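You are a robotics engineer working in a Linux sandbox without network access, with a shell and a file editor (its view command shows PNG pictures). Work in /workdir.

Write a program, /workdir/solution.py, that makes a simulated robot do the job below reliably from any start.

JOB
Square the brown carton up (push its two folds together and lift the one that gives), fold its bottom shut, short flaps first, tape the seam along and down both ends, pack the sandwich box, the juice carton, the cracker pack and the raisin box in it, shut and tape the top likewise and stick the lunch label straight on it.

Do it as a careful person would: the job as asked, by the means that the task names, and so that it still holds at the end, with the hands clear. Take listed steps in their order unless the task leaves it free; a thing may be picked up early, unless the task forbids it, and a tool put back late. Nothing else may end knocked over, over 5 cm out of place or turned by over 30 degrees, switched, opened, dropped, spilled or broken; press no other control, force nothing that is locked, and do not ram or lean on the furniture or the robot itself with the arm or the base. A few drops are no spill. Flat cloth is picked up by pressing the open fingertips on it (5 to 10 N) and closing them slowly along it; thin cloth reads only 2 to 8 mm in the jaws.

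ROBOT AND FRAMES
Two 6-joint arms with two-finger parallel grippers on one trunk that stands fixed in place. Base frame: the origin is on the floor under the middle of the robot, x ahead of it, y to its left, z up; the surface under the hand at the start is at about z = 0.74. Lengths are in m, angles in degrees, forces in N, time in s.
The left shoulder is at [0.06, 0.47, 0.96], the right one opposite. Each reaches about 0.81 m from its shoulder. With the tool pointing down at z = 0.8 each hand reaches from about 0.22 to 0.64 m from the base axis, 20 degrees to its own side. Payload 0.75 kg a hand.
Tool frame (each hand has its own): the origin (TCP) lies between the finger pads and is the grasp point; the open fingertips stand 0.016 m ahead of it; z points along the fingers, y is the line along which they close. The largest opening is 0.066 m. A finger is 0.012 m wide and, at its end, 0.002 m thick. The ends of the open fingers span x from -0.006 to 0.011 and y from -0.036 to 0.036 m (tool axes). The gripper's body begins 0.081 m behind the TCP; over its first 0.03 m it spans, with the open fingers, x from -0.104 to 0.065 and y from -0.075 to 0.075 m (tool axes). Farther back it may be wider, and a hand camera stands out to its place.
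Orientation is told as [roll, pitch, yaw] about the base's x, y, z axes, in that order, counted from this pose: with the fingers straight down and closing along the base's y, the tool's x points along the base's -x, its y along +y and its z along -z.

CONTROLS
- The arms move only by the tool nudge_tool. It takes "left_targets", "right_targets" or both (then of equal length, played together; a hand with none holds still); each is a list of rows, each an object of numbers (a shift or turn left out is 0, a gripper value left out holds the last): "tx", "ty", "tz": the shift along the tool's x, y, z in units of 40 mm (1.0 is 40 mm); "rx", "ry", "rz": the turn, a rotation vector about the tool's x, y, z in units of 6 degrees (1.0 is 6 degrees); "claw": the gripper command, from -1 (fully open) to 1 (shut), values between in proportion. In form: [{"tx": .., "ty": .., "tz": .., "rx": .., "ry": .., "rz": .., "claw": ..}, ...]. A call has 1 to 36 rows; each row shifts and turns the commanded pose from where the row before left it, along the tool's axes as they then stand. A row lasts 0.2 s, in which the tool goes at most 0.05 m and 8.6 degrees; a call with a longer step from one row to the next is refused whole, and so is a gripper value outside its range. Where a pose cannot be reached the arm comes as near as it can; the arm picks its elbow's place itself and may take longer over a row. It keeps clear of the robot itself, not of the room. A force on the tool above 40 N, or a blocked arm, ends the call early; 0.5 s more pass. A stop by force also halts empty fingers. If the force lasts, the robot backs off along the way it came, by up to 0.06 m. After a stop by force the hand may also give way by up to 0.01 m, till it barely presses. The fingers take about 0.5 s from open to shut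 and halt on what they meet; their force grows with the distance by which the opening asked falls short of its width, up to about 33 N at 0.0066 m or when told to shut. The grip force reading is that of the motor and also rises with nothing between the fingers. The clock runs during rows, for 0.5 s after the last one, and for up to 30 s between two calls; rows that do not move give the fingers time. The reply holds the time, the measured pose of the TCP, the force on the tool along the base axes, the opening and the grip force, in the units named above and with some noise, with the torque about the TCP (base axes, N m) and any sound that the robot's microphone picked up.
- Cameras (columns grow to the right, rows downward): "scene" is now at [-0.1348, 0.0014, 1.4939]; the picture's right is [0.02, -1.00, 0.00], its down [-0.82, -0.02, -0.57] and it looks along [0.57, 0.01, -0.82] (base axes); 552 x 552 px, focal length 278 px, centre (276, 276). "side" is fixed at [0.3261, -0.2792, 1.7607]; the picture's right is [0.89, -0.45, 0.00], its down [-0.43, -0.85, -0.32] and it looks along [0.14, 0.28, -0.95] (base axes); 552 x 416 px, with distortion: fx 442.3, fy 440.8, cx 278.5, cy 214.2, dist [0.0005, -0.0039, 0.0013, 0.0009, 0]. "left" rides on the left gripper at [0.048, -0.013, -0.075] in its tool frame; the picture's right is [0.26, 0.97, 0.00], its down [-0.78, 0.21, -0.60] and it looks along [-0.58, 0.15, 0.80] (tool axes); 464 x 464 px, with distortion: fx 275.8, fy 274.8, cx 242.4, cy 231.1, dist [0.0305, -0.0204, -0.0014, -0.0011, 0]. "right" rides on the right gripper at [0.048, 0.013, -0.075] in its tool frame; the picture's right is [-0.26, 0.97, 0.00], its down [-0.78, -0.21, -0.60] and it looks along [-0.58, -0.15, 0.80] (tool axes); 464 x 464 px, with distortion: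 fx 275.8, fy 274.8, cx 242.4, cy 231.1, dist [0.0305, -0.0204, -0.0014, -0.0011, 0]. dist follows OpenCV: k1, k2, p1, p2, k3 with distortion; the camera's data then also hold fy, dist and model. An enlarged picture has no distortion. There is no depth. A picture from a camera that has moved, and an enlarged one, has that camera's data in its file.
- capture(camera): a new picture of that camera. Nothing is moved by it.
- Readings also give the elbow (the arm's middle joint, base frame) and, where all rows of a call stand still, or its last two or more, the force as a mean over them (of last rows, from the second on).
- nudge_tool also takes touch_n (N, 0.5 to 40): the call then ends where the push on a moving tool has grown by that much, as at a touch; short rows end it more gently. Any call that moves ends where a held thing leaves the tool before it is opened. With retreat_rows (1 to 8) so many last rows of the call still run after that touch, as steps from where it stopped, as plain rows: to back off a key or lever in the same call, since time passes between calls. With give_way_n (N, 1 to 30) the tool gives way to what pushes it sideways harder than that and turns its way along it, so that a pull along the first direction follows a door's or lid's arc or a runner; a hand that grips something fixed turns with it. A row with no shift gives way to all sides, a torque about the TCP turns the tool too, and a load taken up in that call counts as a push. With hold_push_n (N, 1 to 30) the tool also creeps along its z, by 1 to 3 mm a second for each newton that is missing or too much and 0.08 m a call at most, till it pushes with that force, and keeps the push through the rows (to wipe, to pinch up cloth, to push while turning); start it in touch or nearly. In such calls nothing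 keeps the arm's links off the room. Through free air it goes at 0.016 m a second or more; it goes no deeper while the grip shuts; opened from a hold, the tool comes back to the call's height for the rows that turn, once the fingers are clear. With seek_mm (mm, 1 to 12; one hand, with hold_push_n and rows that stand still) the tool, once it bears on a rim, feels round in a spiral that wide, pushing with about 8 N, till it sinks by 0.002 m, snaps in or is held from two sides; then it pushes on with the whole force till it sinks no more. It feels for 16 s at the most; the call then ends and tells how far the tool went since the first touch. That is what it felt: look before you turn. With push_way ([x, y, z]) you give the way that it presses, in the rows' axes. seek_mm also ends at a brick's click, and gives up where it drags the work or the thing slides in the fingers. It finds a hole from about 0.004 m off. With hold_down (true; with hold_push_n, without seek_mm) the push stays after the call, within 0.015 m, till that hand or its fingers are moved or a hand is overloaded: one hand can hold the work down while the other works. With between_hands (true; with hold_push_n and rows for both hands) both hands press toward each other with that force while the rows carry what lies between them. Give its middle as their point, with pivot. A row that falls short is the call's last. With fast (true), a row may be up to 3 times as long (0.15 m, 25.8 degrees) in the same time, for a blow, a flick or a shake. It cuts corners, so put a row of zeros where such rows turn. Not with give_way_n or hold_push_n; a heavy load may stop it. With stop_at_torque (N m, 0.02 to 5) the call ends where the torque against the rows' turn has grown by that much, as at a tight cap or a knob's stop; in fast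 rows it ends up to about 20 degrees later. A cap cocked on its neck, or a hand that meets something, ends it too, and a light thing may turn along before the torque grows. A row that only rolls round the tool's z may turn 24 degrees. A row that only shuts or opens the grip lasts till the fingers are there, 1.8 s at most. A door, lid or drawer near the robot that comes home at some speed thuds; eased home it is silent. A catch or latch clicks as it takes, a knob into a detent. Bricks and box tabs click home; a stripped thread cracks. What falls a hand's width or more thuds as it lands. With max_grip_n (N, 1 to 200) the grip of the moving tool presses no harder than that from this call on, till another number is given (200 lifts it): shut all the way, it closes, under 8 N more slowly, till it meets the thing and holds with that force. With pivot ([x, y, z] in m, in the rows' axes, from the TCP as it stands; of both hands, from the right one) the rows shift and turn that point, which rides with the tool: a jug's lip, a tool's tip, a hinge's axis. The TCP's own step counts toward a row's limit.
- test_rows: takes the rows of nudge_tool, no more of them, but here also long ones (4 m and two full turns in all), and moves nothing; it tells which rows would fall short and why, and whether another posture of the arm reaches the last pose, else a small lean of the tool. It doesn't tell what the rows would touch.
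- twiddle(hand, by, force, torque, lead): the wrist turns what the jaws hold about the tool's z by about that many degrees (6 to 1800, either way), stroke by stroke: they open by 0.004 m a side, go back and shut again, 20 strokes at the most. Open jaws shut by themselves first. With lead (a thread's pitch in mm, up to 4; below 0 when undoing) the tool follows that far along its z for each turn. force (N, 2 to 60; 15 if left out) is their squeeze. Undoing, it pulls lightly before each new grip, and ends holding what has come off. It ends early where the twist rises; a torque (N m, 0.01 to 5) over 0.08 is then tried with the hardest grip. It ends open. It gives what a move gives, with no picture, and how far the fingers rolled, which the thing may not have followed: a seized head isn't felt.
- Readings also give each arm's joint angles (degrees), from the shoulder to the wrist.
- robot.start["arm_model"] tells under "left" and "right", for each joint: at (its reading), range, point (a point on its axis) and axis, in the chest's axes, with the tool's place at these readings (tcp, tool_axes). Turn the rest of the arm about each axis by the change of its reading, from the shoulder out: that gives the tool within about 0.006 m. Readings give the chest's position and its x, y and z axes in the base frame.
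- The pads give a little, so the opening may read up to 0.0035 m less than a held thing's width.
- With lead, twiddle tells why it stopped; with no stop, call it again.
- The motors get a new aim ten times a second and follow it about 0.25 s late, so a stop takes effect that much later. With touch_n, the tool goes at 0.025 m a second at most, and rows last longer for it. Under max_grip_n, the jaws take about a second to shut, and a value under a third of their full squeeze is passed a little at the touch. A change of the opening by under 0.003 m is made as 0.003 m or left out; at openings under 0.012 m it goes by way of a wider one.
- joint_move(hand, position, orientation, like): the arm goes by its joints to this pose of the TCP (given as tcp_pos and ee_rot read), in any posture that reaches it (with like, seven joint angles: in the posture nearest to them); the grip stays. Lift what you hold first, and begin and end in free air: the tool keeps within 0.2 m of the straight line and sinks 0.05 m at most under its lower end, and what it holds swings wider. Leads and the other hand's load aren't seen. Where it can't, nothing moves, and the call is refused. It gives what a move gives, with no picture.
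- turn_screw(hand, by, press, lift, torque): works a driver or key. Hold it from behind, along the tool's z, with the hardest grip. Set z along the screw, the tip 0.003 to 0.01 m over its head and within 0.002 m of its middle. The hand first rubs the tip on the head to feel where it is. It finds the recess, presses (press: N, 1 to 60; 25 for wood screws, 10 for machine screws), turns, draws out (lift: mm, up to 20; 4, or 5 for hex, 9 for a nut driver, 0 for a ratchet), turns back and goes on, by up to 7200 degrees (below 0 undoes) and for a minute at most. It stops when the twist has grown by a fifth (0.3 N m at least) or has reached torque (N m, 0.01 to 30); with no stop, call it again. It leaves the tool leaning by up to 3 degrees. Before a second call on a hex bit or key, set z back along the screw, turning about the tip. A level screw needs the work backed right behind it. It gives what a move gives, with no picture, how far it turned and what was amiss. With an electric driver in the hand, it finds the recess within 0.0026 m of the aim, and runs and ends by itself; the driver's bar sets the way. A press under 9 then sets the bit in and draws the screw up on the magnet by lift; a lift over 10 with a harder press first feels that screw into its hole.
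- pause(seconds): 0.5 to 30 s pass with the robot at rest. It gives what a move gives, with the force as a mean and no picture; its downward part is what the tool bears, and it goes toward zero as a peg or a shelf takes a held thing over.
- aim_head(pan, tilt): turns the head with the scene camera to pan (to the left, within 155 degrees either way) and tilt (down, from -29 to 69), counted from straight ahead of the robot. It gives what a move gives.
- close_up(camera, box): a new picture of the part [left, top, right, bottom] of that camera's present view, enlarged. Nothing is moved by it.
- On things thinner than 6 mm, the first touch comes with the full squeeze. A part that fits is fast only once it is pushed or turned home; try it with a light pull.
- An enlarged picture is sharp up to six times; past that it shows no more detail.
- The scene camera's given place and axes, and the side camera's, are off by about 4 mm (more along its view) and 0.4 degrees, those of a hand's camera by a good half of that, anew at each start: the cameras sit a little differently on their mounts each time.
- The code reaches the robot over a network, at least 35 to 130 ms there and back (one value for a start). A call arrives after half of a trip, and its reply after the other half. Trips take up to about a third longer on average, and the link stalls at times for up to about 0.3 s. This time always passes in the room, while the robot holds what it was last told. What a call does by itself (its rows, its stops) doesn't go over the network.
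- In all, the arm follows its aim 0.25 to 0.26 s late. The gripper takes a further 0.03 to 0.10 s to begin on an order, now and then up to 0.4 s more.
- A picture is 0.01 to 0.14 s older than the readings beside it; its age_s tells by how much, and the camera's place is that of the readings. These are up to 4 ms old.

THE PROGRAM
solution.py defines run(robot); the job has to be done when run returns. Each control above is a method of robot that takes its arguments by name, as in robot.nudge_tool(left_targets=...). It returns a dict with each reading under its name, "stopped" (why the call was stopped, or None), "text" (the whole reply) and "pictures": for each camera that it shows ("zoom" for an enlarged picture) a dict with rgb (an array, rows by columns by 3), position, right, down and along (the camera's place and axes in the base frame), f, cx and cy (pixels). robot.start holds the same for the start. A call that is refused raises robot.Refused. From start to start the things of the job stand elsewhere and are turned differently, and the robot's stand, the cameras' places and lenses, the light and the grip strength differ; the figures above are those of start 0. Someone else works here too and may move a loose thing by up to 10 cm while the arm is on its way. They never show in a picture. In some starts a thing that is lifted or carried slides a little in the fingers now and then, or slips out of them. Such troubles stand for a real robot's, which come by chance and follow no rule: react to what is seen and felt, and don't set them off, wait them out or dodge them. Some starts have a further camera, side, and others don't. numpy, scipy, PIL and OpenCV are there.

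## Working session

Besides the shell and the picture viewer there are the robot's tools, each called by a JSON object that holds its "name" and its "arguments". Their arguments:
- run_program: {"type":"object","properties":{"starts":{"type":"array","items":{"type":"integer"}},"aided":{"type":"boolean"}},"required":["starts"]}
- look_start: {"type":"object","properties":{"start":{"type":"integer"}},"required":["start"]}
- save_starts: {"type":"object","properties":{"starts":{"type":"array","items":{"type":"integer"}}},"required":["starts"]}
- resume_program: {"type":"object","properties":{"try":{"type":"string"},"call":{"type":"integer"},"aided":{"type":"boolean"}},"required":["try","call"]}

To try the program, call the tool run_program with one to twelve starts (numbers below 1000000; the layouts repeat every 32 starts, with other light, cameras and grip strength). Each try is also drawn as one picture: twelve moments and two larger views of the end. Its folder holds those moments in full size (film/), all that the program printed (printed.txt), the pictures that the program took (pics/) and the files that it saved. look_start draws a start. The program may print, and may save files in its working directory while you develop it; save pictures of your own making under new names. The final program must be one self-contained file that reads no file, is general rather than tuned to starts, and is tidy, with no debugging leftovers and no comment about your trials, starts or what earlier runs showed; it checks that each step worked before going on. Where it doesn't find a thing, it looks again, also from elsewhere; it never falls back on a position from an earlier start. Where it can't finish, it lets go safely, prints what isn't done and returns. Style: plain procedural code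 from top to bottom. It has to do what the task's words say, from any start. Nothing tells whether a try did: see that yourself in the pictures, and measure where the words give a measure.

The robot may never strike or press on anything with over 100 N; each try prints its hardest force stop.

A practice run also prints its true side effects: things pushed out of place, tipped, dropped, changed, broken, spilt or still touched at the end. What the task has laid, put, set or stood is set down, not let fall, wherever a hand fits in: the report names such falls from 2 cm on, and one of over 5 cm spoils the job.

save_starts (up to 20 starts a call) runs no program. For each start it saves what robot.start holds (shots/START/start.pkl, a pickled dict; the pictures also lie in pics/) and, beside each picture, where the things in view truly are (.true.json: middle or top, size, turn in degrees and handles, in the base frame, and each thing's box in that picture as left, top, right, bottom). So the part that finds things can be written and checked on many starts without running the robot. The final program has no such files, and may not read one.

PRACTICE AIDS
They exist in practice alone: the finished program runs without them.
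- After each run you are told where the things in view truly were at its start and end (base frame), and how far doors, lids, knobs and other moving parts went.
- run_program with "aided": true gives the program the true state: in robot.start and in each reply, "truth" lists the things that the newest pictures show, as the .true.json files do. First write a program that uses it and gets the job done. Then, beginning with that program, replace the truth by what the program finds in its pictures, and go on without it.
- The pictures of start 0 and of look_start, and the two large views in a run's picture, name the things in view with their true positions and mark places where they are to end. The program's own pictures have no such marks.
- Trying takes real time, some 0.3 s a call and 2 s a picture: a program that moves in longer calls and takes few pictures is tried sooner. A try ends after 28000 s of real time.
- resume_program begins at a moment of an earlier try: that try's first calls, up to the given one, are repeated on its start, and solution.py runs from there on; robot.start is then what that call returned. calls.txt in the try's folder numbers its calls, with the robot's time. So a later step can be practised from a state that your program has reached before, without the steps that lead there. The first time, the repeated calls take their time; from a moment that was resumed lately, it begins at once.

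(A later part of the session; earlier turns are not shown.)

```bash
cd /workdir && cat src/10_vision.py src/20_flat.py
```

```text
# ----------------------------------------------------------------- cameras

LENS = vec(0.048, 0, -0.075)  # about where a hand's camera sits in its tool frame


def project(cam, points):
    d = np.asarray(points, float) - cam["position"]
    depth = np.maximum(d @ cam["along"], 0.01)
    x, y = d @ cam["right"] / depth, d @ cam["down"] / depth
    if cam.get("dist") is not None:
        k1, k2, p1, p2, _ = cam["dist"]
        r = np.minimum(x * x + y * y, 1.5)
        gain = 1 + k1 * r + k2 * r * r
        x, y = x * gain + 2 * p1 * x * y + p2 * (r + 2 * x * x), y * gain + p1 * (r + 2 * y * y) + 2 * p2 * x * y
    return np.stack([cam["cx"] + cam["f"] * x, cam["cy"] + cam.get("fy", cam["f"]) * y], -1)


def ray(cam, pixels):
    pixels = np.asarray(pixels, float)
    x = x0 = (pixels[..., 0] - cam["cx"]) / cam["f"]
    y = y0 = (pixels[..., 1] - cam["cy"]) / cam.get("fy", cam["f"])
    if cam.get("dist") is not None:
        k1, k2, p1, p2, _ = cam["dist"]
        for _ in range(3):
            r = x * x + y * y
            gain = 1 + k1 * r + k2 * r * r
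            x, y = (x0 - 2 * p1 * x * y - p2 * (r + 2 * x * x)) / gain, (y0 - p1 * (r + 2 * y * y) - 2 * p2 * x * y) / gain
    return np.multiply.outer(x, cam["right"]) + np.multiply.outer(y, cam["down"]) + cam["along"]


def on_level(cam, pixels, z):
    d = ray(cam, pixels)
    return cam["position"] + d * ((z - cam["position"][2]) / d[..., 2])[..., None]


def carried(cam, by):
    """The camera, moved by a rigid motion."""
    turned = {k: by[1] @ cam[k] for k in ("right", "down", "along")}
    return dict(cam, position=by[0] + by[1] @ cam["position"], **turned)


def remounted(cam, error):
    """The camera, shifted and turned in its own axes."""
    A = np.column_stack([cam["right"], cam["down"], cam["along"]])
    R = turn(A @ error[3:])
    return carried(cam, (cam["position"] - R @ cam["position"] + A @ error[:3], R))


def hand_camera(raw, offset, mount):
    hand, q = raw["hand"], raw["joints"]
    return remounted(carried(raw, compose(forward(hand, q + offset), inverse(forward(hand, q)))), mount)


def raw_hand_picture(hand):
    picture = call("capture", camera=hand)["pictures"][hand]
    return dict(picture, hand=hand, joints=read_joints(hand))


def hand_picture(hand):
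    return hand_camera(raw_hand_picture(hand), S["offset"][hand], S["mount"][hand])


def aim_head(pan, tilt):
    call("aim_head", pan=pan, tilt=tilt)
    S["view"] = call("capture", camera="scene")["pictures"]["scene"]


def raw_head_picture(point, radius):
    view = S["view"]
    half = int(np.clip(radius * view["f"] / ((point - view["position"]) @ view["along"]), 20, 270))
    u, v = np.clip(project(view, point), half, np.array(view["rgb"].shape[1::-1]) - half).astype(int).tolist()
    return call("close_up", camera="scene", box=[u - half, v - half, u + half, v + half])["pictures"]["zoom"]


def head_picture(point, radius):
    """An enlarged picture from the head of what lies round this point."""
    return remounted(raw_head_picture(point, radius), S["head"])


def shades(cam):
    """Per pixel: how far red outweighs blue, how far it outweighs green, and the brightness."""
    if "shades" not in cam:
        f = cv2.GaussianBlur(cam["rgb"].astype(np.float32), (0, 0), 0.7)
        total = f.sum(2) + 12
        cam["shades"] = (f[..., 0] - f[..., 2]) / total, (f[..., 0] - f[..., 1]) / total, total / 3
    return cam["shades"]


def slab(origin, a, b, c):
    return origin + CORNERS @ np.array([a, b, c])


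def cover(cam, solids):
    """The pixels that these convex solids take up."""
    mask = np.zeros(cam["rgb"].shape[:2], np.uint8)
    for solid in solids:
        hull = cv2.convexHull(np.clip(np.round((project(cam, solid) - 0.5) * 8), -3e4, 3e4).astype(np.int32))
        cv2.fillConvexPoly(mask, hull, 1, shift=3)
    return mask > 0


def grown(mask, by):
    kernel = cv2.getStructuringElement(cv2.MORPH_ELLIPSE, (2 * abs(by) + 1,) * 2)
    return (cv2.dilate if by > 0 else cv2.erode)(mask.astype(np.uint8), kernel) > 0


def outline(cam, solids, spacing=5):
    """Points on the outline of the solids: a function that gives them in space, their pixels and their normals."""
    height, width = cam["rgb"].shape[:2]
    sides, owner, share, normals = [], [], [], []
    for k, corners in enumerate(project(cam, solids)):
        hull = cv2.convexHull(corners.astype(np.float32), returnPoints=False).ravel()
        a = corners[hull]
        d = np.roll(a, -1, 0) - a
        length = np.linalg.norm(d, axis=1) + 1e-9
        n = np.c_[d[:, 1], -d[:, 0]] / length[:, None]
        n *= np.sign(((a - corners.mean(0)) * n).sum(1))[:, None]
        sides.append((n, (a * n).sum(1)))
        for i, count in enumerate((np.minimum(length, 600) / spacing).astype(int)):
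            owner += [(k, hull[i], hull[(i + 1) % len(hull)])] * count
            share += [(j + 0.5) / count for j in range(count)]
            normals += [n[i]] * count
    owner, share, normals = np.array(owner, int).reshape(-1, 3), np.array(share)[:, None], np.array(normals).reshape(-1, 2)

    def in_space(s):
        return s[owner[:, 0], owner[:, 1]] * (1 - share) + s[owner[:, 0], owner[:, 2]] * share

    pixels = project(cam, in_space(solids))
    keep = (pixels.min(1) > 3) & (pixels[:, 0] < width - 3) & (pixels[:, 1] < height - 3)
    for k, (n, reach) in enumerate(sides):
        keep &= (((pixels + 0.4 * normals) @ n.T - reach).max(1) > 0) | (owner[:, 0] == k)
    owner, share = owner[keep], share[keep]
    return in_space, pixels[keep], normals[keep]


def edge_offsets(inside, usable, pixels, normals, reach):
    """How far along each normal `inside` turns negative, and whether it does so within reach."""
    s = np.arange(-reach - 3, reach + 3.01, 0.5)
    at = pixels[:, None] + normals[:, None] * s[None, :, None] - 0.5
    at = [at[..., 1], at[..., 0]]
    v = map_coordinates(inside, at, order=1, mode="nearest")
    ok = map_coordinates(usable.astype(np.float32), at, order=1) > 0.9
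    here, there = v[:, 6:-7], v[:, 7:-6]
    edge = (here > 0) & (there <= 0) & (v[:, :-13] > 0) & (v[:, 13:] < 0) & ok[:, :-13] & ok[:, 13:] & ok[:, 6:-7]
    offset = s[6:-7] + 0.5 * here / np.maximum(here - there, 1e-6)
    best = np.arange(len(v)), np.where(edge, np.abs(offset), 1e3).argmin(1)
    return offset[best], edge[best]


def fit_outlines(views, start, spread, reaches, mean=None):
    """Adjust numbers till model outlines lie on the edges seen.

    A view is (model, inside, usable, numbers): model(x) gives a camera and solids and depends on x[numbers].
    Returns the numbers and, per view, the share and the count of outline points that found their edge.
    """
    x, spread = np.array(start, float), np.array(spread, float)
    mean = x.copy() if mean is None else mean
    for reach in reaches:
        blocks = []
        for model, inside, usable, numbers in views:
            in_space, pixels, normals = outline(*model(x))
            offset, found = edge_offsets(inside, usable, pixels, normals, reach)
            slopes = np.zeros((len(pixels), len(x)))
            for i in numbers:
                cam, solids = model(x + np.eye(len(x))[i] * spread[i] / 100)
                slopes[:, i] = ((project(cam, in_space(solids)) - pixels) * normals).sum(1) * 100
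            blocks.append((slopes[found], offset[found], usable[pixels[:, 1].astype(int), pixels[:, 0].astype(int)].sum()))
        J, r, d = np.vstack([b[0] for b in blocks]), np.concatenate([b[1] for b in blocks]), np.zeros(len(x))
        for _ in range(8):
            w = 1 / (1 + ((r - J @ d) / max(0.8, reach / 6)) ** 2) ** 2 / 9
            d = np.linalg.solve(J.T @ (J * w[:, None]) + np.eye(len(x)), J.T @ (w * r) - (x - mean) / spread)
        x += d * spread
    hits = np.array([(np.abs(offset - slopes @ d) < 1.8).sum() for slopes, offset, _ in blocks])
    return x, hits / np.maximum([b[2] for b in blocks], 1), hits


def card_colour(cam, solids):
    """`inside` and `usable` for brown card, from the colours on and round the solids."""
    warm, red, light = shades(cam)
    body = cover(cam, solids)
    on = body & (light > 0.45 * np.percentile(light, 85))
    if on.sum() < 50:
        return np.full(warm.shape, -1, np.float32), np.zeros(warm.shape, bool)
    level = np.median(light[on])
    around = grown(body, 30) & ~body & (light > 0.9 * level)
    plain = np.percentile(warm[around], 30) if around.any() else 0.03
    card = max(np.median(warm[on]), plain + 0.05)
    return warm - (card + plain) / 2, (light > 0.4 * level) & (red < np.median(red[on]) + 0.09)


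def plan_view(cam, centre, half, z, scale):
    """The picture redrawn from above for things at height z, and the place of each of its pixels."""
    dy, dx = np.meshgrid(np.arange(half[1], -half[1], -scale), np.arange(half[0], -half[0], -scale))
    places = np.dstack([centre[0] + dx, centre[1] + dy, np.full_like(dx, z)])
    at = (project(cam, places) - 0.5).astype(np.float32)
    return {"rgb": cv2.remap(cam["rgb"], at[..., 0], at[..., 1], cv2.INTER_LINEAR)}, places


def blobs(mask, least):
    count, labels, stats, _ = cv2.connectedComponentsWithStats(mask.astype(np.uint8), connectivity=4)
    order = sorted(range(1, count), key=lambda k: -stats[k, cv2.CC_STAT_AREA])
    return [labels == k for k in order if stats[k, cv2.CC_STAT_AREA] >= least]


def bounding_box(points):
    """Middle, long side, short side and the long side's direction of the least rectangle round these places."""
    (x, y), (a, b), angle = cv2.minAreaRect((points[:, :2] * 1000).astype(np.float32))
    return vec(x, y, 0) / 1000, max(a, b) / 1000, min(a, b) / 1000, angle if a >= b else angle + 90


# the range of hues, and the least saturation at each of them
COLOURS = {"red": ((-16, 11), (0.28, 0.28)), "orange": ((12, 28), (0.33, 0.33)), "yellow": ((34, 42, 46, 76), (0.62, 0.55, 0.14, 0.14)),
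           "blue": ((-155, -125), (0.27, 0.27)), "green": ((105, 160), (0.25, 0.25)), "tape": ((20, 40), (0.56, 0.56)),
           "card": ((20, 46), (0.2, 0.2))}


def hsv(cam):
    """Hue, saturation and brightness, with the colour cast taken out and the whitest things at about 1."""
    if "hsv" not in cam:
        f = cv2.GaussianBlur(cam["rgb"].astype(np.float32), (0, 0), 0.7) + 1
        top, light = f.max(2), np.percentile(f.max(2), 90)
        plain = (f.min(2) > 0.75 * top) & (top > 0.5 * light) & (top < 250)
        white = np.median(f[plain] / top[plain, None], 0) if plain.sum() > 500 else np.ones(3)
        hue, saturation, value = cv2.split(cv2.cvtColor((f / white / light).astype(np.float32), cv2.COLOR_RGB2HSV))
        cam["hsv"] = wrap(hue), saturation, value
    return cam["hsv"]


def colour(cam, name):
    hue, saturation, value = hsv(cam)
    return ((saturation > np.interp(hue, *COLOURS[name], left=2, right=2)) & (value > 0.13)).astype(np.float32)


def under(cam, weights, solids):
    """The sum of the weights over the pixels that these convex solids take up, and the count of those pixels."""
    points = project(cam, solids) - 0.5
    low = np.clip(np.floor(points.min((0, 1))), 0, weights.shape[::-1]).astype(int)
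    high = np.clip(np.ceil(points.max((0, 1))) + 1, 0, weights.shape[::-1]).astype(int)
    if np.any(high <= low):
        return 0.0, 1
    mask = np.zeros((high - low)[::-1], np.uint8)
    for corners in np.clip(np.round((points - low) * 8), -3e4, 3e4).astype(np.int32):
        cv2.fillConvexPoly(mask, cv2.convexHull(corners), 1, shift=3)
    count = cv2.countNonZero(mask)
    return cv2.mean(weights[low[1]:high[1], low[0]:high[0]], mask)[0] * count, max(count, 1)


def share(cam, weights, solids):
    total, count = under(cam, weights, solids)
    return total / count


def climb(score, start, steps, rounds=5):
    """The numbers near the start that score best, by a pattern search with ever smaller steps."""
    x, best = np.array(start, float), score(np.array(start, float))
    for size in 0.5 ** np.arange(rounds):
        for _ in range(12):
            before = best
            for d in np.diag(steps)[np.array(steps) > 0] * size:
                for sign in (1, -1):
                    value = score(x + sign * d)
                    if value > best:
                        x, best = x + sign * d, value
                        break
            if best == before:
                break
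    return x, best


def scattered(cam, mask, near, radius, spacing):
    """Places round this one and level with it, so far apart, that are seen on the mask."""
    offsets = np.arange(-radius, radius + 1e-6, spacing)
    plan = near + np.stack(np.meshgrid(offsets, offsets, [0]), -1).reshape(-1, 3)
    at = project(cam, plan) - 0.5
    return plan[(map_coordinates(mask, [at[:, 1], at[:, 0]], order=1) > 0.5) & (np.linalg.norm(plan - near, axis=1) <= radius)]


def best_of(score, starts, steps, keep=3):
    """Climb from the most promising starts."""
    return max([climb(score, x, steps, 3) for x in sorted(starts, key=score)[-keep:]], key=lambda found: found[1], default=(None, -9))


def looking_at(hand, point, way, distance):
    """The tool pose from which the hand's camera looks this way at the point."""
    R = axes(way, x=-Z) @ axes(vec(-0.58, -0.15 * SIDE[hand], 0.8), x=X).T
    return point - distance * way - R @ LENS, R


def views_of(hand, point, radius):
    """Pictures of what lies round this point: from the head, and then from a hand above it."""
    yield head_picture(point, radius)
    park(*HANDS)
    yield head_picture(point, radius)
    for azimuth, tilt in ((0, 15), (-40, 35), (40, 35)):
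        q = ease(hand, [looking_at(hand, point, heading(bearing(hand, point) + azimuth, tilt), 0.42)])[0]
        if q is not None:
            travel(hand, q)
            yield hand_picture(hand)


def seek(name, find, hand, point, radius):
    for cam in views_of(hand, point, radius):
        found = find(cam)
        if found is not None:
            return found
    raise Trouble(f"the {name} is not to be seen")


# ------------------------------------------- the flat carton and calibration

LONG, SHORT, HIGH, FLAP, CARD = 0.21, 0.15, 0.101, 0.0755, 0.004
TIP = HIGH / 2 + FLAP
FLAT = (0.18, TIP)  # half the sides of the flat carton


def flat_solids(x, y, yaw):
    """The walls and flaps of the flat carton; yaw runs from its left fold to its right one."""
    short, long, left, solids = SHORT * vec(cosd(2), 0, sind(2)), LONG * X, vec(-0.18, 0, CARD), []
    for start, along, half in ((-0.18 * X, long, TIP), (0.03 * X, short, TIP - CARD), (left, short, TIP - CARD), (left + short, long, TIP)):
        solids.append(slab(start - HIGH / 2 * Y, along, HIGH * Y, CARD * Z))
        solids.append(slab(start + 0.003 * unit(along) - half * Y, along - 0.006 * unit(along), 2 * half * Y, CARD * Z))
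    return np.array(solids) @ rz(yaw).T + vec(x, y, TABLE)


def rough_flat_carton(cam):
    """The flat carton as the largest even brown rectangle on the table."""
    plan, places = plan_view(cam, vec(0.42, -0.03), (0.32, 0.42), TABLE + 0.01, 0.003)
    warm, red, light = shades(plan)
    bright = light > 0.75 * np.percentile(light, 90)
    table = np.percentile(warm[bright], 25)
    best = None
    for step_up in (0.04, 0.07, 0.1):
        brown = (warm > table + step_up) & (red < 0.72 * warm + 0.02) & (light > 0.5 * np.percentile(light, 90))
        brown = grown(grown(grown(brown, 2), -14), 12)
        for blob in blobs(brown, 3000)[:2]:
            middle, a, b, angle = bounding_box(places[blob])
            miss = abs(a - 0.357) + abs(b - 0.252)
            if best is None or miss < best[0]:
                best = miss, vec(middle[0], middle[1], wrap(angle + 90, 180) - 90)
    return best[1] if best and best[0] < 0.14 else None


def find_flat_carton():
    for _ in range(3):
        raw = raw_head_picture(vec(0.42, -0.03, TABLE), 0.36)
        cam = remounted(raw, S["head"])
        guess = rough_flat_carton(cam)
        if guess is not None:
            view = (lambda x: (cam, flat_solids(*x)), *card_colour(cam, flat_solids(*guess)), range(3))
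            x, agreement, _ = fit_outlines([view], guess, (0.03, 0.03, 10), (30, 20, 10, 5, 3))
            if agreement[0] > 0.3:
                return x, raw
        park(*HANDS)
    raise Trouble("the flat carton is not to be seen")


def calibration_poses(hand, middle):
    """Well-spread postures of the wrist from which the hand's camera has the whole carton in view."""
    s = SIDE[hand]
    sight = vec(-0.44, -0.19 * s, 0.88)
    options = []
    for azimuth in range(-180, 180, 30):
        for tilt in (15, 35, 50):
            way = heading(bearing(hand, middle) + azimuth, tilt)
            for roll in range(0, 360, 45):
                R = axes(way, x=Z + 0.01 * X) @ rz(roll) @ axes(sight, x=X).T
                pose = (middle - 0.4 * way - R @ LENS, R)
                if 0.2 < pose[0][0] < 0.5 and pose[0][2] > 0.92 and s * pose[0][1] < 0.1 and R[2, 2] < 0.1:
                    options += [(q, pose) for q in postures(hand, pose, 8) if abs(q[3]) < 100 and abs(q[4]) > 20 and q[2] > 40]
    chosen = []
    for wish in ((0, 80, 0), (70, 60, 90), (-20, 60, 140), (-70, 50, -30), (0, 45, -120), (40, -45, 60)):
        chosen.append(min(options, key=lambda o: norm((o[0][3:] - wish) * (1, 1.3, 0.6))))
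    return chosen


def calibrate():
    """Find the offsets of the joints and of the cameras by looking at the flat carton with all of them."""
    park(*HANDS)
    aim_head(0, 50)
    flat, raw = find_flat_carton()
    shots = {}
    for hand in HANDS + HANDS:
        if hand in shots:
            continue
        pictures = []
        for q, pose in calibration_poses(hand, vec(flat[0], flat[1], TABLE)):
            travel(hand, q)
            pictures.append(raw_hand_picture(hand))
        park(hand)
        before, (flat, raw) = flat, find_flat_carton()
        if norm((flat - before) * (1, 1, 0.003)) < 0.004:
            shots[hand] = (flat, raw, pictures)
    if len(shots) < 2:
        raise Trouble("the carton does not lie still")
    solve_calibration(shots)


def solve_calibration(shots):
    spread = np.r_[[0.004] * 3, [0.4] * 3, np.tile(np.r_[0.02, 0.02, 3, 1, 0.5, 0.5, 3, 1.5, 3, [0.0023] * 3, [0.25] * 3], 2)]
    start, views = np.zeros(36), []
    for k, (hand, (flat, raw, pictures)) in zip((6, 21), shots.items()):
        start[k:k + 3] = flat
        solids = flat_solids(*flat)
        views.append((lambda x, k=k, raw=raw: (remounted(raw, x[:6]), flat_solids(*x[k:k + 3])),
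                      *card_colour(raw, solids), [*range(6), *range(k, k + 3)]))
        for p in pictures:
            views.append((lambda x, k=k, p=p: (hand_camera(p, x[k + 3:k + 9], x[k + 9:k + 15]), flat_solids(*x[k:k + 3])),
                          *card_colour(p, solids), range(k, k + 15)))
    x, agreement, _ = fit_outlines(views, start, spread, (40, 30, 18, 10, 5, 3, 3))
    if np.median(agreement) < 0.5:
        raise Trouble("the cameras do not agree about the carton")
    S["head"] = x[:6]
    for k, hand in zip((6, 21), shots):
        S["offset"][hand], S["mount"][hand] = x[k + 3:k + 9], x[k + 9:k + 15]
        S["aim"][hand] = S["aim"][hand] + S["offset"][hand]
    note_carton("on its side", x[21:24], 88)
    note("calibrated", np.median(agreement))
```

```bash
cd /workdir && cat src/30_things.py src/40_carton.py
```

```text
# --------------------------------------------------------- the loose things

def block(centre, sides):
    return (centre + (CORNERS - 0.5) * sides)[None]


def drum(x, y, radius, low, high):
    return np.array([[(x + radius * cosd(a), y + radius * sind(a), z) for a in range(0, 360, 18) for z in (low, high)]])


def lying(x, z):
    """The pose of a thing from its place and yaw on the table."""
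    return vec(x[0], x[1], z), rz(x[2])


def numbers_of(pose):
    return vec(pose[0][0], pose[0][1], atand(pose[1][1, 0], pose[1][0, 0]))


PACKS = {"sandwich box": ("yellow", vec(0.125, 0.052, 0.04)), "juice carton": ("orange", vec(0.118, 0.047, 0.038)),
         "cracker pack": ("blue", vec(0.1, 0.045, 0.028)), "raisin box": ("red", vec(0.062, 0.042, 0.022))}
TRAY_TOP, GUN_LEVEL, LABEL_LEVEL = TABLE + 0.004, TABLE + 0.029, TABLE + 0.075
LEFT_SIDE, RIGHT_SIDE = vec(0.42, 0.33, TABLE), vec(0.43, -0.33, TABLE)
ROLLER, ROLLER_RADIUS = vec(0.1415, -0.0505, 0), 0.012
HANDLE = block(vec(-0.093, -0.017, 0), (0.128, 0.02, 0.03))
ROLL, HUB = drum(0.033, 0.0105, 0.054, -0.023, 0.025), drum(0.033, 0.0105, 0.037, 0.024, 0.025)
LABEL, LABEL_BAND = block(0 * X, (0.114, 0.076, 0)), block(0.045 * X, (0.024, 0.076, 0))


def settle(cam, parts, pose, steps=(0.004, 0.004, 2)):
    """The pose on the table, near this one, at which the solids of all parts best cover their weights."""
    def score(x):
        return sum(under(cam, weights, placed(lying(x, pose[0][2]), solids))[0] for weights, solids in parts)

    return lying(climb(score, numbers_of(pose), steps)[0], pose[0][2])


def stands_out(cam, mask, pose, solid, margin):
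    """How much more of the mask lies on the solid than on and round it."""
    wider = solid + np.sign(solid - solid.mean(1)) * (margin, margin, 0)
    return share(cam, mask, placed(pose, solid)) - share(cam, mask, placed(pose, wider))


def pack_mask(cam, name, near):
    """The patches of a pack's colour and of about its size, their white stripes and letters filled in."""
    mask = np.zeros(cam["rgb"].shape[:2], bool)
    for patch in blobs(colour(cam, PACKS[name][0]), 30):
        if bounding_box(on_level(cam, np.argwhere(patch)[::3, ::-1], near[2]))[1] < 0.21:
            mask |= patch
    stripe = int(min(0.012 * cam["f"] / norm(near - cam["position"]), 35))
    return grown(grown(mask, stripe), -stripe).astype(np.float32)


def find_pack(cam, name, near, radius):
    solid = block(0 * X, PACKS[name][1])
    near = vec(near[0], near[1], TRAY_TOP + PACKS[name][1][2] / 2)
    own = pack_mask(cam, name, near)
    starts = [vec(p[0], p[1], yaw) for p in scattered(cam, own, near, radius, 0.014) for yaw in range(0, 180, 30)]
    x, score = best_of(lambda x: stands_out(cam, own, lying(x, near[2]), solid, 0.018), starts, (0.008, 0.008, 8))
    return settle(cam, [(own - 0.3, solid)], lying(x, near[2])) if score > 0.25 else None


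def note_pack(name, pose):
    S["at"][name] = pose
    mark(name, pose, -PACKS[name][1] / 2, PACKS[name][1] / 2)


def look_for_packs():
    """Find the one blue thing, and then the other packs and the tray beside it."""
    blue = seek("cracker pack", lambda cam: find_pack(cam, "cracker pack", LEFT_SIDE, 0.36), "left", LEFT_SIDE, 0.34)[0]
    for name in PACKS:
        note_pack(name, seek(name, lambda cam: find_pack(cam, name, blue, 0.18), "left", blue, 0.24))
    a, b = S["at"]["sandwich box"][0], S["at"]["raisin box"][0]
    tray = vec(*(a + b)[:2] / 2, atand(*(a - b)[1::-1]))
    mark("tray", lying(tray, TABLE), (-0.148, -0.085, 0), (0.152, 0.085, 0.01))
    S["left edge"] = footprint(tray, (0.15, 0.085))[:, 1].max() + 0.04


def gun_parts(cam):
    red, tape = colour(cam, "red"), colour(cam, "tape")
    return [(2 * red - 1, HANDLE), (red - 0.5, HUB), (np.maximum(red, tape) - 0.5, ROLL)]


def find_gun(cam):
    red, tape = colour(cam, "red"), colour(cam, "tape")

    def score(x):
        pose = lying(x, GUN_LEVEL)
        return stands_out(cam, red, pose, HANDLE, 0.02) + share(cam, red, placed(pose, HUB)) / 2 + share(cam, tape, placed(pose, ROLL))

    handles = scattered(cam, red, vec(0.35, -0.28, GUN_LEVEL), 0.3, 0.016)
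    x, best = best_of(score, [vec(*(p - rz(yaw) @ HANDLE[0].mean(0))[:2], yaw) for p in handles for yaw in range(-150, -20, 15)], (0.008, 0.008, 4))
    return settle(cam, gun_parts(cam), lying(x, GUN_LEVEL)) if best > 1.15 else None


def note_gun(pose):
    S["at"]["gun"] = pose
    mark("gun", pose, (-0.03, -0.06, -0.029), (0.154, 0.065, 0.029))
    mark("gun handle", pose, (-0.157, -0.027, -0.029), (-0.03, -0.007, 0.015))


def look_for_gun():
    near = seek("tape gun", find_gun, "right", RIGHT_SIDE, 0.33)
    cam = head_picture(near[0], 0.18)
    note_gun(settle(cam, gun_parts(cam), near))


def label_parts(cam):
    green = colour(cam, "green")
    return [(np.maximum(green, hsv(cam)[2] > 0.68) - 0.5, LABEL), (green - 0.5, LABEL_BAND)]


def find_label(cam, near, radius, yaws=range(-75, 76, 15)):
    """The label lying level with this place; its x runs from the white end to the green one."""
    parts, bands = label_parts(cam), scattered(cam, colour(cam, "green"), near, radius, 0.01)
    starts = [vec(*(p - 0.045 * heading(yaw))[:2], yaw) for p in bands for yaw in yaws]
    x, score = best_of(lambda x: sum(share(cam, weights, placed(lying(x, near[2]), solid)) for weights, solid in parts), starts, (0.006, 0.006, 6))
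    return settle(cam, parts, lying(x, near[2])) if score > 0.45 else None


def look_for_feeder():
    near = seek("label", lambda cam: find_label(cam, vec(0.53, -0.3, LABEL_LEVEL), 0.3), "right", RIGHT_SIDE, 0.33)
    cam = head_picture(near[0], 0.11)
    S["at"]["label"] = settle(cam, label_parts(cam), near)
    mark("feeder", S["at"]["label"], (-0.057, -0.06, -0.075), (0.086, 0.06, 0.001))


def look_for_table_edge():
    """Find where the bright table top begins in front of the robot, and keep the work off its back."""
    plan, places = plan_view(head_picture(vec(0.3, 0, TABLE), 0.45), vec(0.3, 0), (0.14, 0.4), TABLE, 0.003)
    light = shades(plan)[2]
    bright = (light > 0.8 * np.percentile(light[:15], 85)).mean(1) > 0.1
    S["edge"] = places[np.argmin(np.r_[bright[:-1], False]), 0, 0]
    back = max(0.58, S["edge"] + 0.34, footprint(S["carton"], FLAT)[:, 0].max() + 0.01)
    mark("back", (back * X + TABLE * Z, np.eye(3)), (0, -0.22), (0.3, 0.21, 0.27))


def look_for_brown_things():
    """Note what the head sees of the carton's colour that is not the carton."""
    cam = head_picture(vec(0.5, -0.03, TABLE + 0.08), 0.45)
    others = grown(grown(colour(cam, "card") > 0, -1), 3) & ~grown(cover(cam, flat_solids(*S["carton"])), 8)
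    S["brown things"] = cam, others.astype(np.float32)


def survey():
    look_for_brown_things()
    look_for_table_edge()
    look_for_packs()
    look_for_gun()
    look_for_feeder()


# -------------------------------------------------------- seeing the carton
# Its axes: the origin in the middle of the walls, x along the seam, z toward the end that is being worked on.
# Its numbers: place and yaw, the skew of its short walls, the angles of the two short and the two long flaps at that end.

ON_FLAPS, ON_BOTTOM, ON_SIDE, ON_END = TABLE + vec(0.126, 0.052, 0.079, 0.109)  # heights of the origin
END, FLANK, LID = 0.109, 0.079, 0.053  # from the origin to a short wall, a long wall and the shut flaps
SHORT_RIM, LONG_RIM = 0.0465, 0.0505  # from the origin to the flaps' hinges
OPEN, SHUT = (0, 0, 0, 0), (90, 90, 90, 90)
HIDDEN = 0.232  # up to here the robot itself hides the table from its head
TOWARD_ROBOT = (np.zeros(3), ry(-90))
EDGES = np.array([(0, 4), (1, 5), (2, 6), (3, 7), (0, 1), (2, 3), (4, 5), (6, 7)])  # the long edges of a plate


def carton_plates(skew, upper, lower):
    """The walls and the flaps in the carton's axes; long flaps that are folded press the short ones down."""
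    upper = np.r_[np.maximum(upper[:2], np.interp(max(upper[2:]), (15, 30, 90), (-90, 80, 90))), upper[2:]]
    slant, plates = vec(sind(skew), cosd(skew), 0), []
    for k, s in enumerate((-1, 1, -1, 1)):
        along, length, rim, middle = (slant, SHORT, SHORT_RIM, s * LONG / 2 * X) if k < 2 else (-X, LONG, LONG_RIM, s * SHORT / 2 * slant)
        out = s * vec(along[1], -along[0], 0)
        hinge = middle + CARD / 2 * out
        plates.append((hinge, length * along, CARD * out, 2 * rim * Z))
        for up, angle in ((Z, upper[k]), (-Z, lower[k])):
            way, face = cosd(angle) * up - sind(angle) * out, sind(angle) * up + cosd(angle) * out
            plates.append((hinge + rim * up + FLAP / 2 * way, (length - 0.006) * along, CARD * face, FLAP * way))
    plates = np.array(plates)
    return plates[:, :1] + (CORNERS - 0.5) @ plates[:, 1:]


def carton_shape(stance, x):
    height, R, lower = {"on its side": (TABLE + SHORT / 2 * cosd(x[3]) + CARD, rx(90), OPEN), "bottom up": (ON_FLAPS, np.eye(3), OPEN),
                        "on its end": (ON_END, ry(-90) @ rz(x[3]), SHUT), "upright": (ON_BOTTOM, np.eye(3), SHUT)}[stance]
    return placed((vec(x[0], x[1], height), rz(x[2]) @ R), carton_plates(x[3], x[4:], lower))


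def edge_points(plates):
    a, b = plates[:, EDGES[:, 0], None], plates[:, EDGES[:, 1], None]
    return a + (b - a) * np.linspace(0.05, 0.95, 10)[:, None]


def in_sight(cam, plates):
    """Which points on the plates' edges neither a plate nor the robot hides."""
    points, middles = edge_points(plates), plates.mean(1)[:, None]
    to_cube = np.linalg.inv(plates[:, [4, 2, 1]] - plates[:, :1])
    start = (points.reshape(-1, 3) - middles) @ to_cube
    way = (cam["position"] - middles) @ to_cube - start + 1e-9
    half = np.sign(way) * (0.498, 0.45, 0.498)
    hidden = np.maximum(((-half - start) / way).max(2), 0) < ((half - start) / way).min(2)
    return ~hidden.any(0).reshape(points.shape[:3]) & (on_level(cam, project(cam, points), TABLE)[..., 0] > HIDDEN)


def carton_clues(cam):
    """Per pixel: whether it shows card, and the doubled direction of the edges near it, spread ever less widely."""
    if "clues" not in cam:
        card = colour(cam, "card")
        places = on_level(cam, np.dstack(np.indices(card.shape)[::-1]), TABLE)
        survey_cam, others = S["brown things"]
        own = 1 - cv2.remap(others, project(survey_cam, places).astype(np.float32), None, cv2.INTER_LINEAR)
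        light = np.sqrt(cv2.GaussianBlur(cam["rgb"].astype(np.float32).mean(2), (0, 0), 0.8) + 10)
        gx, gy = (cv2.Sobel(light, -1, *order) * 100 for order in ((1, 0), (0, 1)))
        lines = (cv2.Canny(gx.astype(np.int16), gy.astype(np.int16), 80, 130, L2gradient=True) > 0) * np.exp(2j * np.arctan2(gy, gx))
        fields = [2.5 * s * cv2.GaussianBlur(np.dstack([lines.real, lines.imag]).astype(np.float32), (0, 0), s) for s in (5, 2.5, 1)]
        cam["clues"] = card * own - (1 - card) * (hsv(cam)[2] > 0.3) * (places[..., 0] > HIDDEN), fields
    return cam["clues"]


def likeness(cam, plates, sharpness=2, shown=None):
    """How well the plates cover the card in the picture and lie on its edges, in pixels."""
    card, fields = carton_clues(cam)
    pixels = project(cam, edge_points(plates)).astype(np.float32) - 0.5
    along = (pixels[:, :, 1:2] - pixels[:, :, :1]) @ (1, 1j) + 1e-9
    found = cv2.remap(fields[sharpness], pixels.reshape(-1, 10, 2), None, cv2.INTER_LINEAR).reshape(pixels.shape) @ (1, -1j)
    match = np.clip(-(found * (along / np.abs(along)) ** 2).real, 0, 1)
    return under(cam, card, plates)[0] + 2 * (np.abs(along) * (match - 0.4))[in_sight(cam, plates) if shown is None else shown].sum()


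def mismatch(cam, plates):
    """The share of the picture along the plates' outline that is wrongly card or wrongly none."""
    card, body = carton_clues(cam)[0], grown(grown(cover(cam, plates), 4), -4)
    rim = np.r_[-card[grown(body, -2) & ~grown(body, -14)], card[grown(body, 14) & ~grown(body, 2)]]
    return (rim > 0).sum() / max((rim != 0).sum(), 1) if body.any() and (card[body] > 0).mean() > 0.4 else 1.0


def fit_carton(cam, stance, start, free=True):
    """The numbers near the start that suit the picture best; unless `free`, only place and yaw change."""
    steps = np.r_[0.008, 0.008, 4, (6, 0, 0, 0, 0) if stance == "on its side" else (2, 6, 6, 6, 6)] * np.maximum(np.arange(8) < 3, free)
    x = climb(lambda x: under(cam, carton_clues(cam)[0], carton_shape(stance, x))[0], start, np.r_[0.012, 0.012, 6, [0] * 5], 2)[0]
    for sharpness in range(3):
        def score(x, shown=None):
            return likeness(cam, carton_shape(stance, x), sharpness, shown) - np.abs(x - start)[3:].sum() - 100 * np.maximum(x[4:] - 92, 0).sum()

        for flaps in ((4, 5), (6, 7), 4, 5, 6, 7) if steps[4] and sharpness < 2 else ():
            x = max([x] + [np.where(np.isin(range(8), flaps), angle, x) for angle in range(0, 91, 9)], key=score)
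        shown = in_sight(cam, carton_shape(stance, x))
        x = climb(lambda x: score(x, shown), x, steps / 2 ** sharpness, 2)[0]
    return x


def note_carton(stance, place, skew=0, flaps=OPEN):
    S["stance"], S["carton"], S["skew"], S["flaps"] = stance, np.array(place[:3], float), skew, np.array(flaps, float)
    corners = carton_shape(stance, np.r_[0, 0, 0, skew, flaps]).reshape(-1, 3)
    mark("carton", lying(place, 0), corners.min(0), corners.max(0))


def carton_picture():
    return head_picture(vec(*S["carton"][:2], TABLE + 0.08), 0.29)


def see_carton(*stances):
    """Find in which of these stances the carton is, and where."""
    park(*HANDS)
    for far in (0, 0.07, 0.14):
        cam, fits = carton_picture(), []
        for stance in stances:
            forms = [(skew, *OPEN) for skew in (88, 45, 0, -30)] if stance == "on its side" else [(0, *S["flaps"] * (stance == S["stance"]))]
            starts = [np.r_[S["carton"] + (a, b, yaw), form] for form in forms for a in {-far, 0, far} for b in {-far, 0, far}
                      for yaw in (range(-75, 91, 15) if far else [0])]
            starts.sort(key=lambda x: under(cam, carton_clues(cam)[0], carton_shape(stance, x))[0])
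            for x in (fit_carton(cam, stance, start) for start in starts[-4:]):
                fits.append((likeness(cam, carton_shape(stance, x)), stance, x))
        _, stance, x = max(fits, key=lambda fit: fit[0])
        seen(cam, fits)
        if mismatch(cam, carton_shape(stance, x)) < (0.12 if far else 0.07):
            note_carton(stance, x, x[3], x[4:])
            return stance
    raise Trouble("the carton is not to be seen " + " or ".join(stances))


def standing(place=None):
    return lying(S["carton"] if place is None else place, ON_BOTTOM if S["stance"] == "upright" else ON_FLAPS)


def see_standing(stance, facing):
    """The pose of the standing carton, its x about the given way."""
    see_carton(stance)
    if abs(wrap(S["carton"][2] - facing)) > 90:
        note_carton(stance, S["carton"] + (0, 0, 180), S["skew"], S["flaps"][[1, 0, 3, 2]])
    S["carton"][2] = facing + wrap(S["carton"][2] - facing)
    return standing()


def confirm_carton():
    """With the hands all but on the carton, see that it is still where it was."""
    cam, before = carton_picture(), np.r_[S["carton"], S["skew"], S["flaps"]]
    now = fit_carton(cam, S["stance"], before, free=False)
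    gain = likeness(cam, carton_shape(S["stance"], now)) - likeness(cam, carton_shape(S["stance"], before))
    note("confirm", ((now - before)[:3] * (1000, 1000, 1)).round(), round(gain))
    if norm((now - before)[:3] * (1, 1, 0.002)) > 0.009 and gain > 1000:
        S["carton"] = now[:3]
        raise Trouble("the carton has been moved")


# ------------------------------------------------- choosing where to work

def best_place(cost, wish, steps):
    """The numbers near those wished for at which the cost is least."""
    def score(x):
        return -cost(x) - 0.02 * np.sum(((x - wish) / np.maximum(steps, 1e-9)) ** 2)

    x, value = climb(score, wish, steps, 3)
    if value < -2:
        others = [wish + 3 * (vec(*k) - 1) * steps for k in np.ndindex(*[3] * len(wish))]
        x, value = max((x, value), best_of(score, others, steps, 2), key=lambda found: found[1])
    note("place", x, round(cost(x), 2))
    return x


def cramped(x, support):
    """A penalty for a standing carton that is near other things, or whose middle is not so far in from the table's edge."""
    ground = footprint(x, (END, FLANK))
    return 4 * crowding(ground) + 4 * lack(gap_to(ground, BODY), 0.01) + 20 * lack(x[0] - S["edge"], support)


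def strains(ways):
    return sum(strain(hand, way) for hand, way in ways.items())
```

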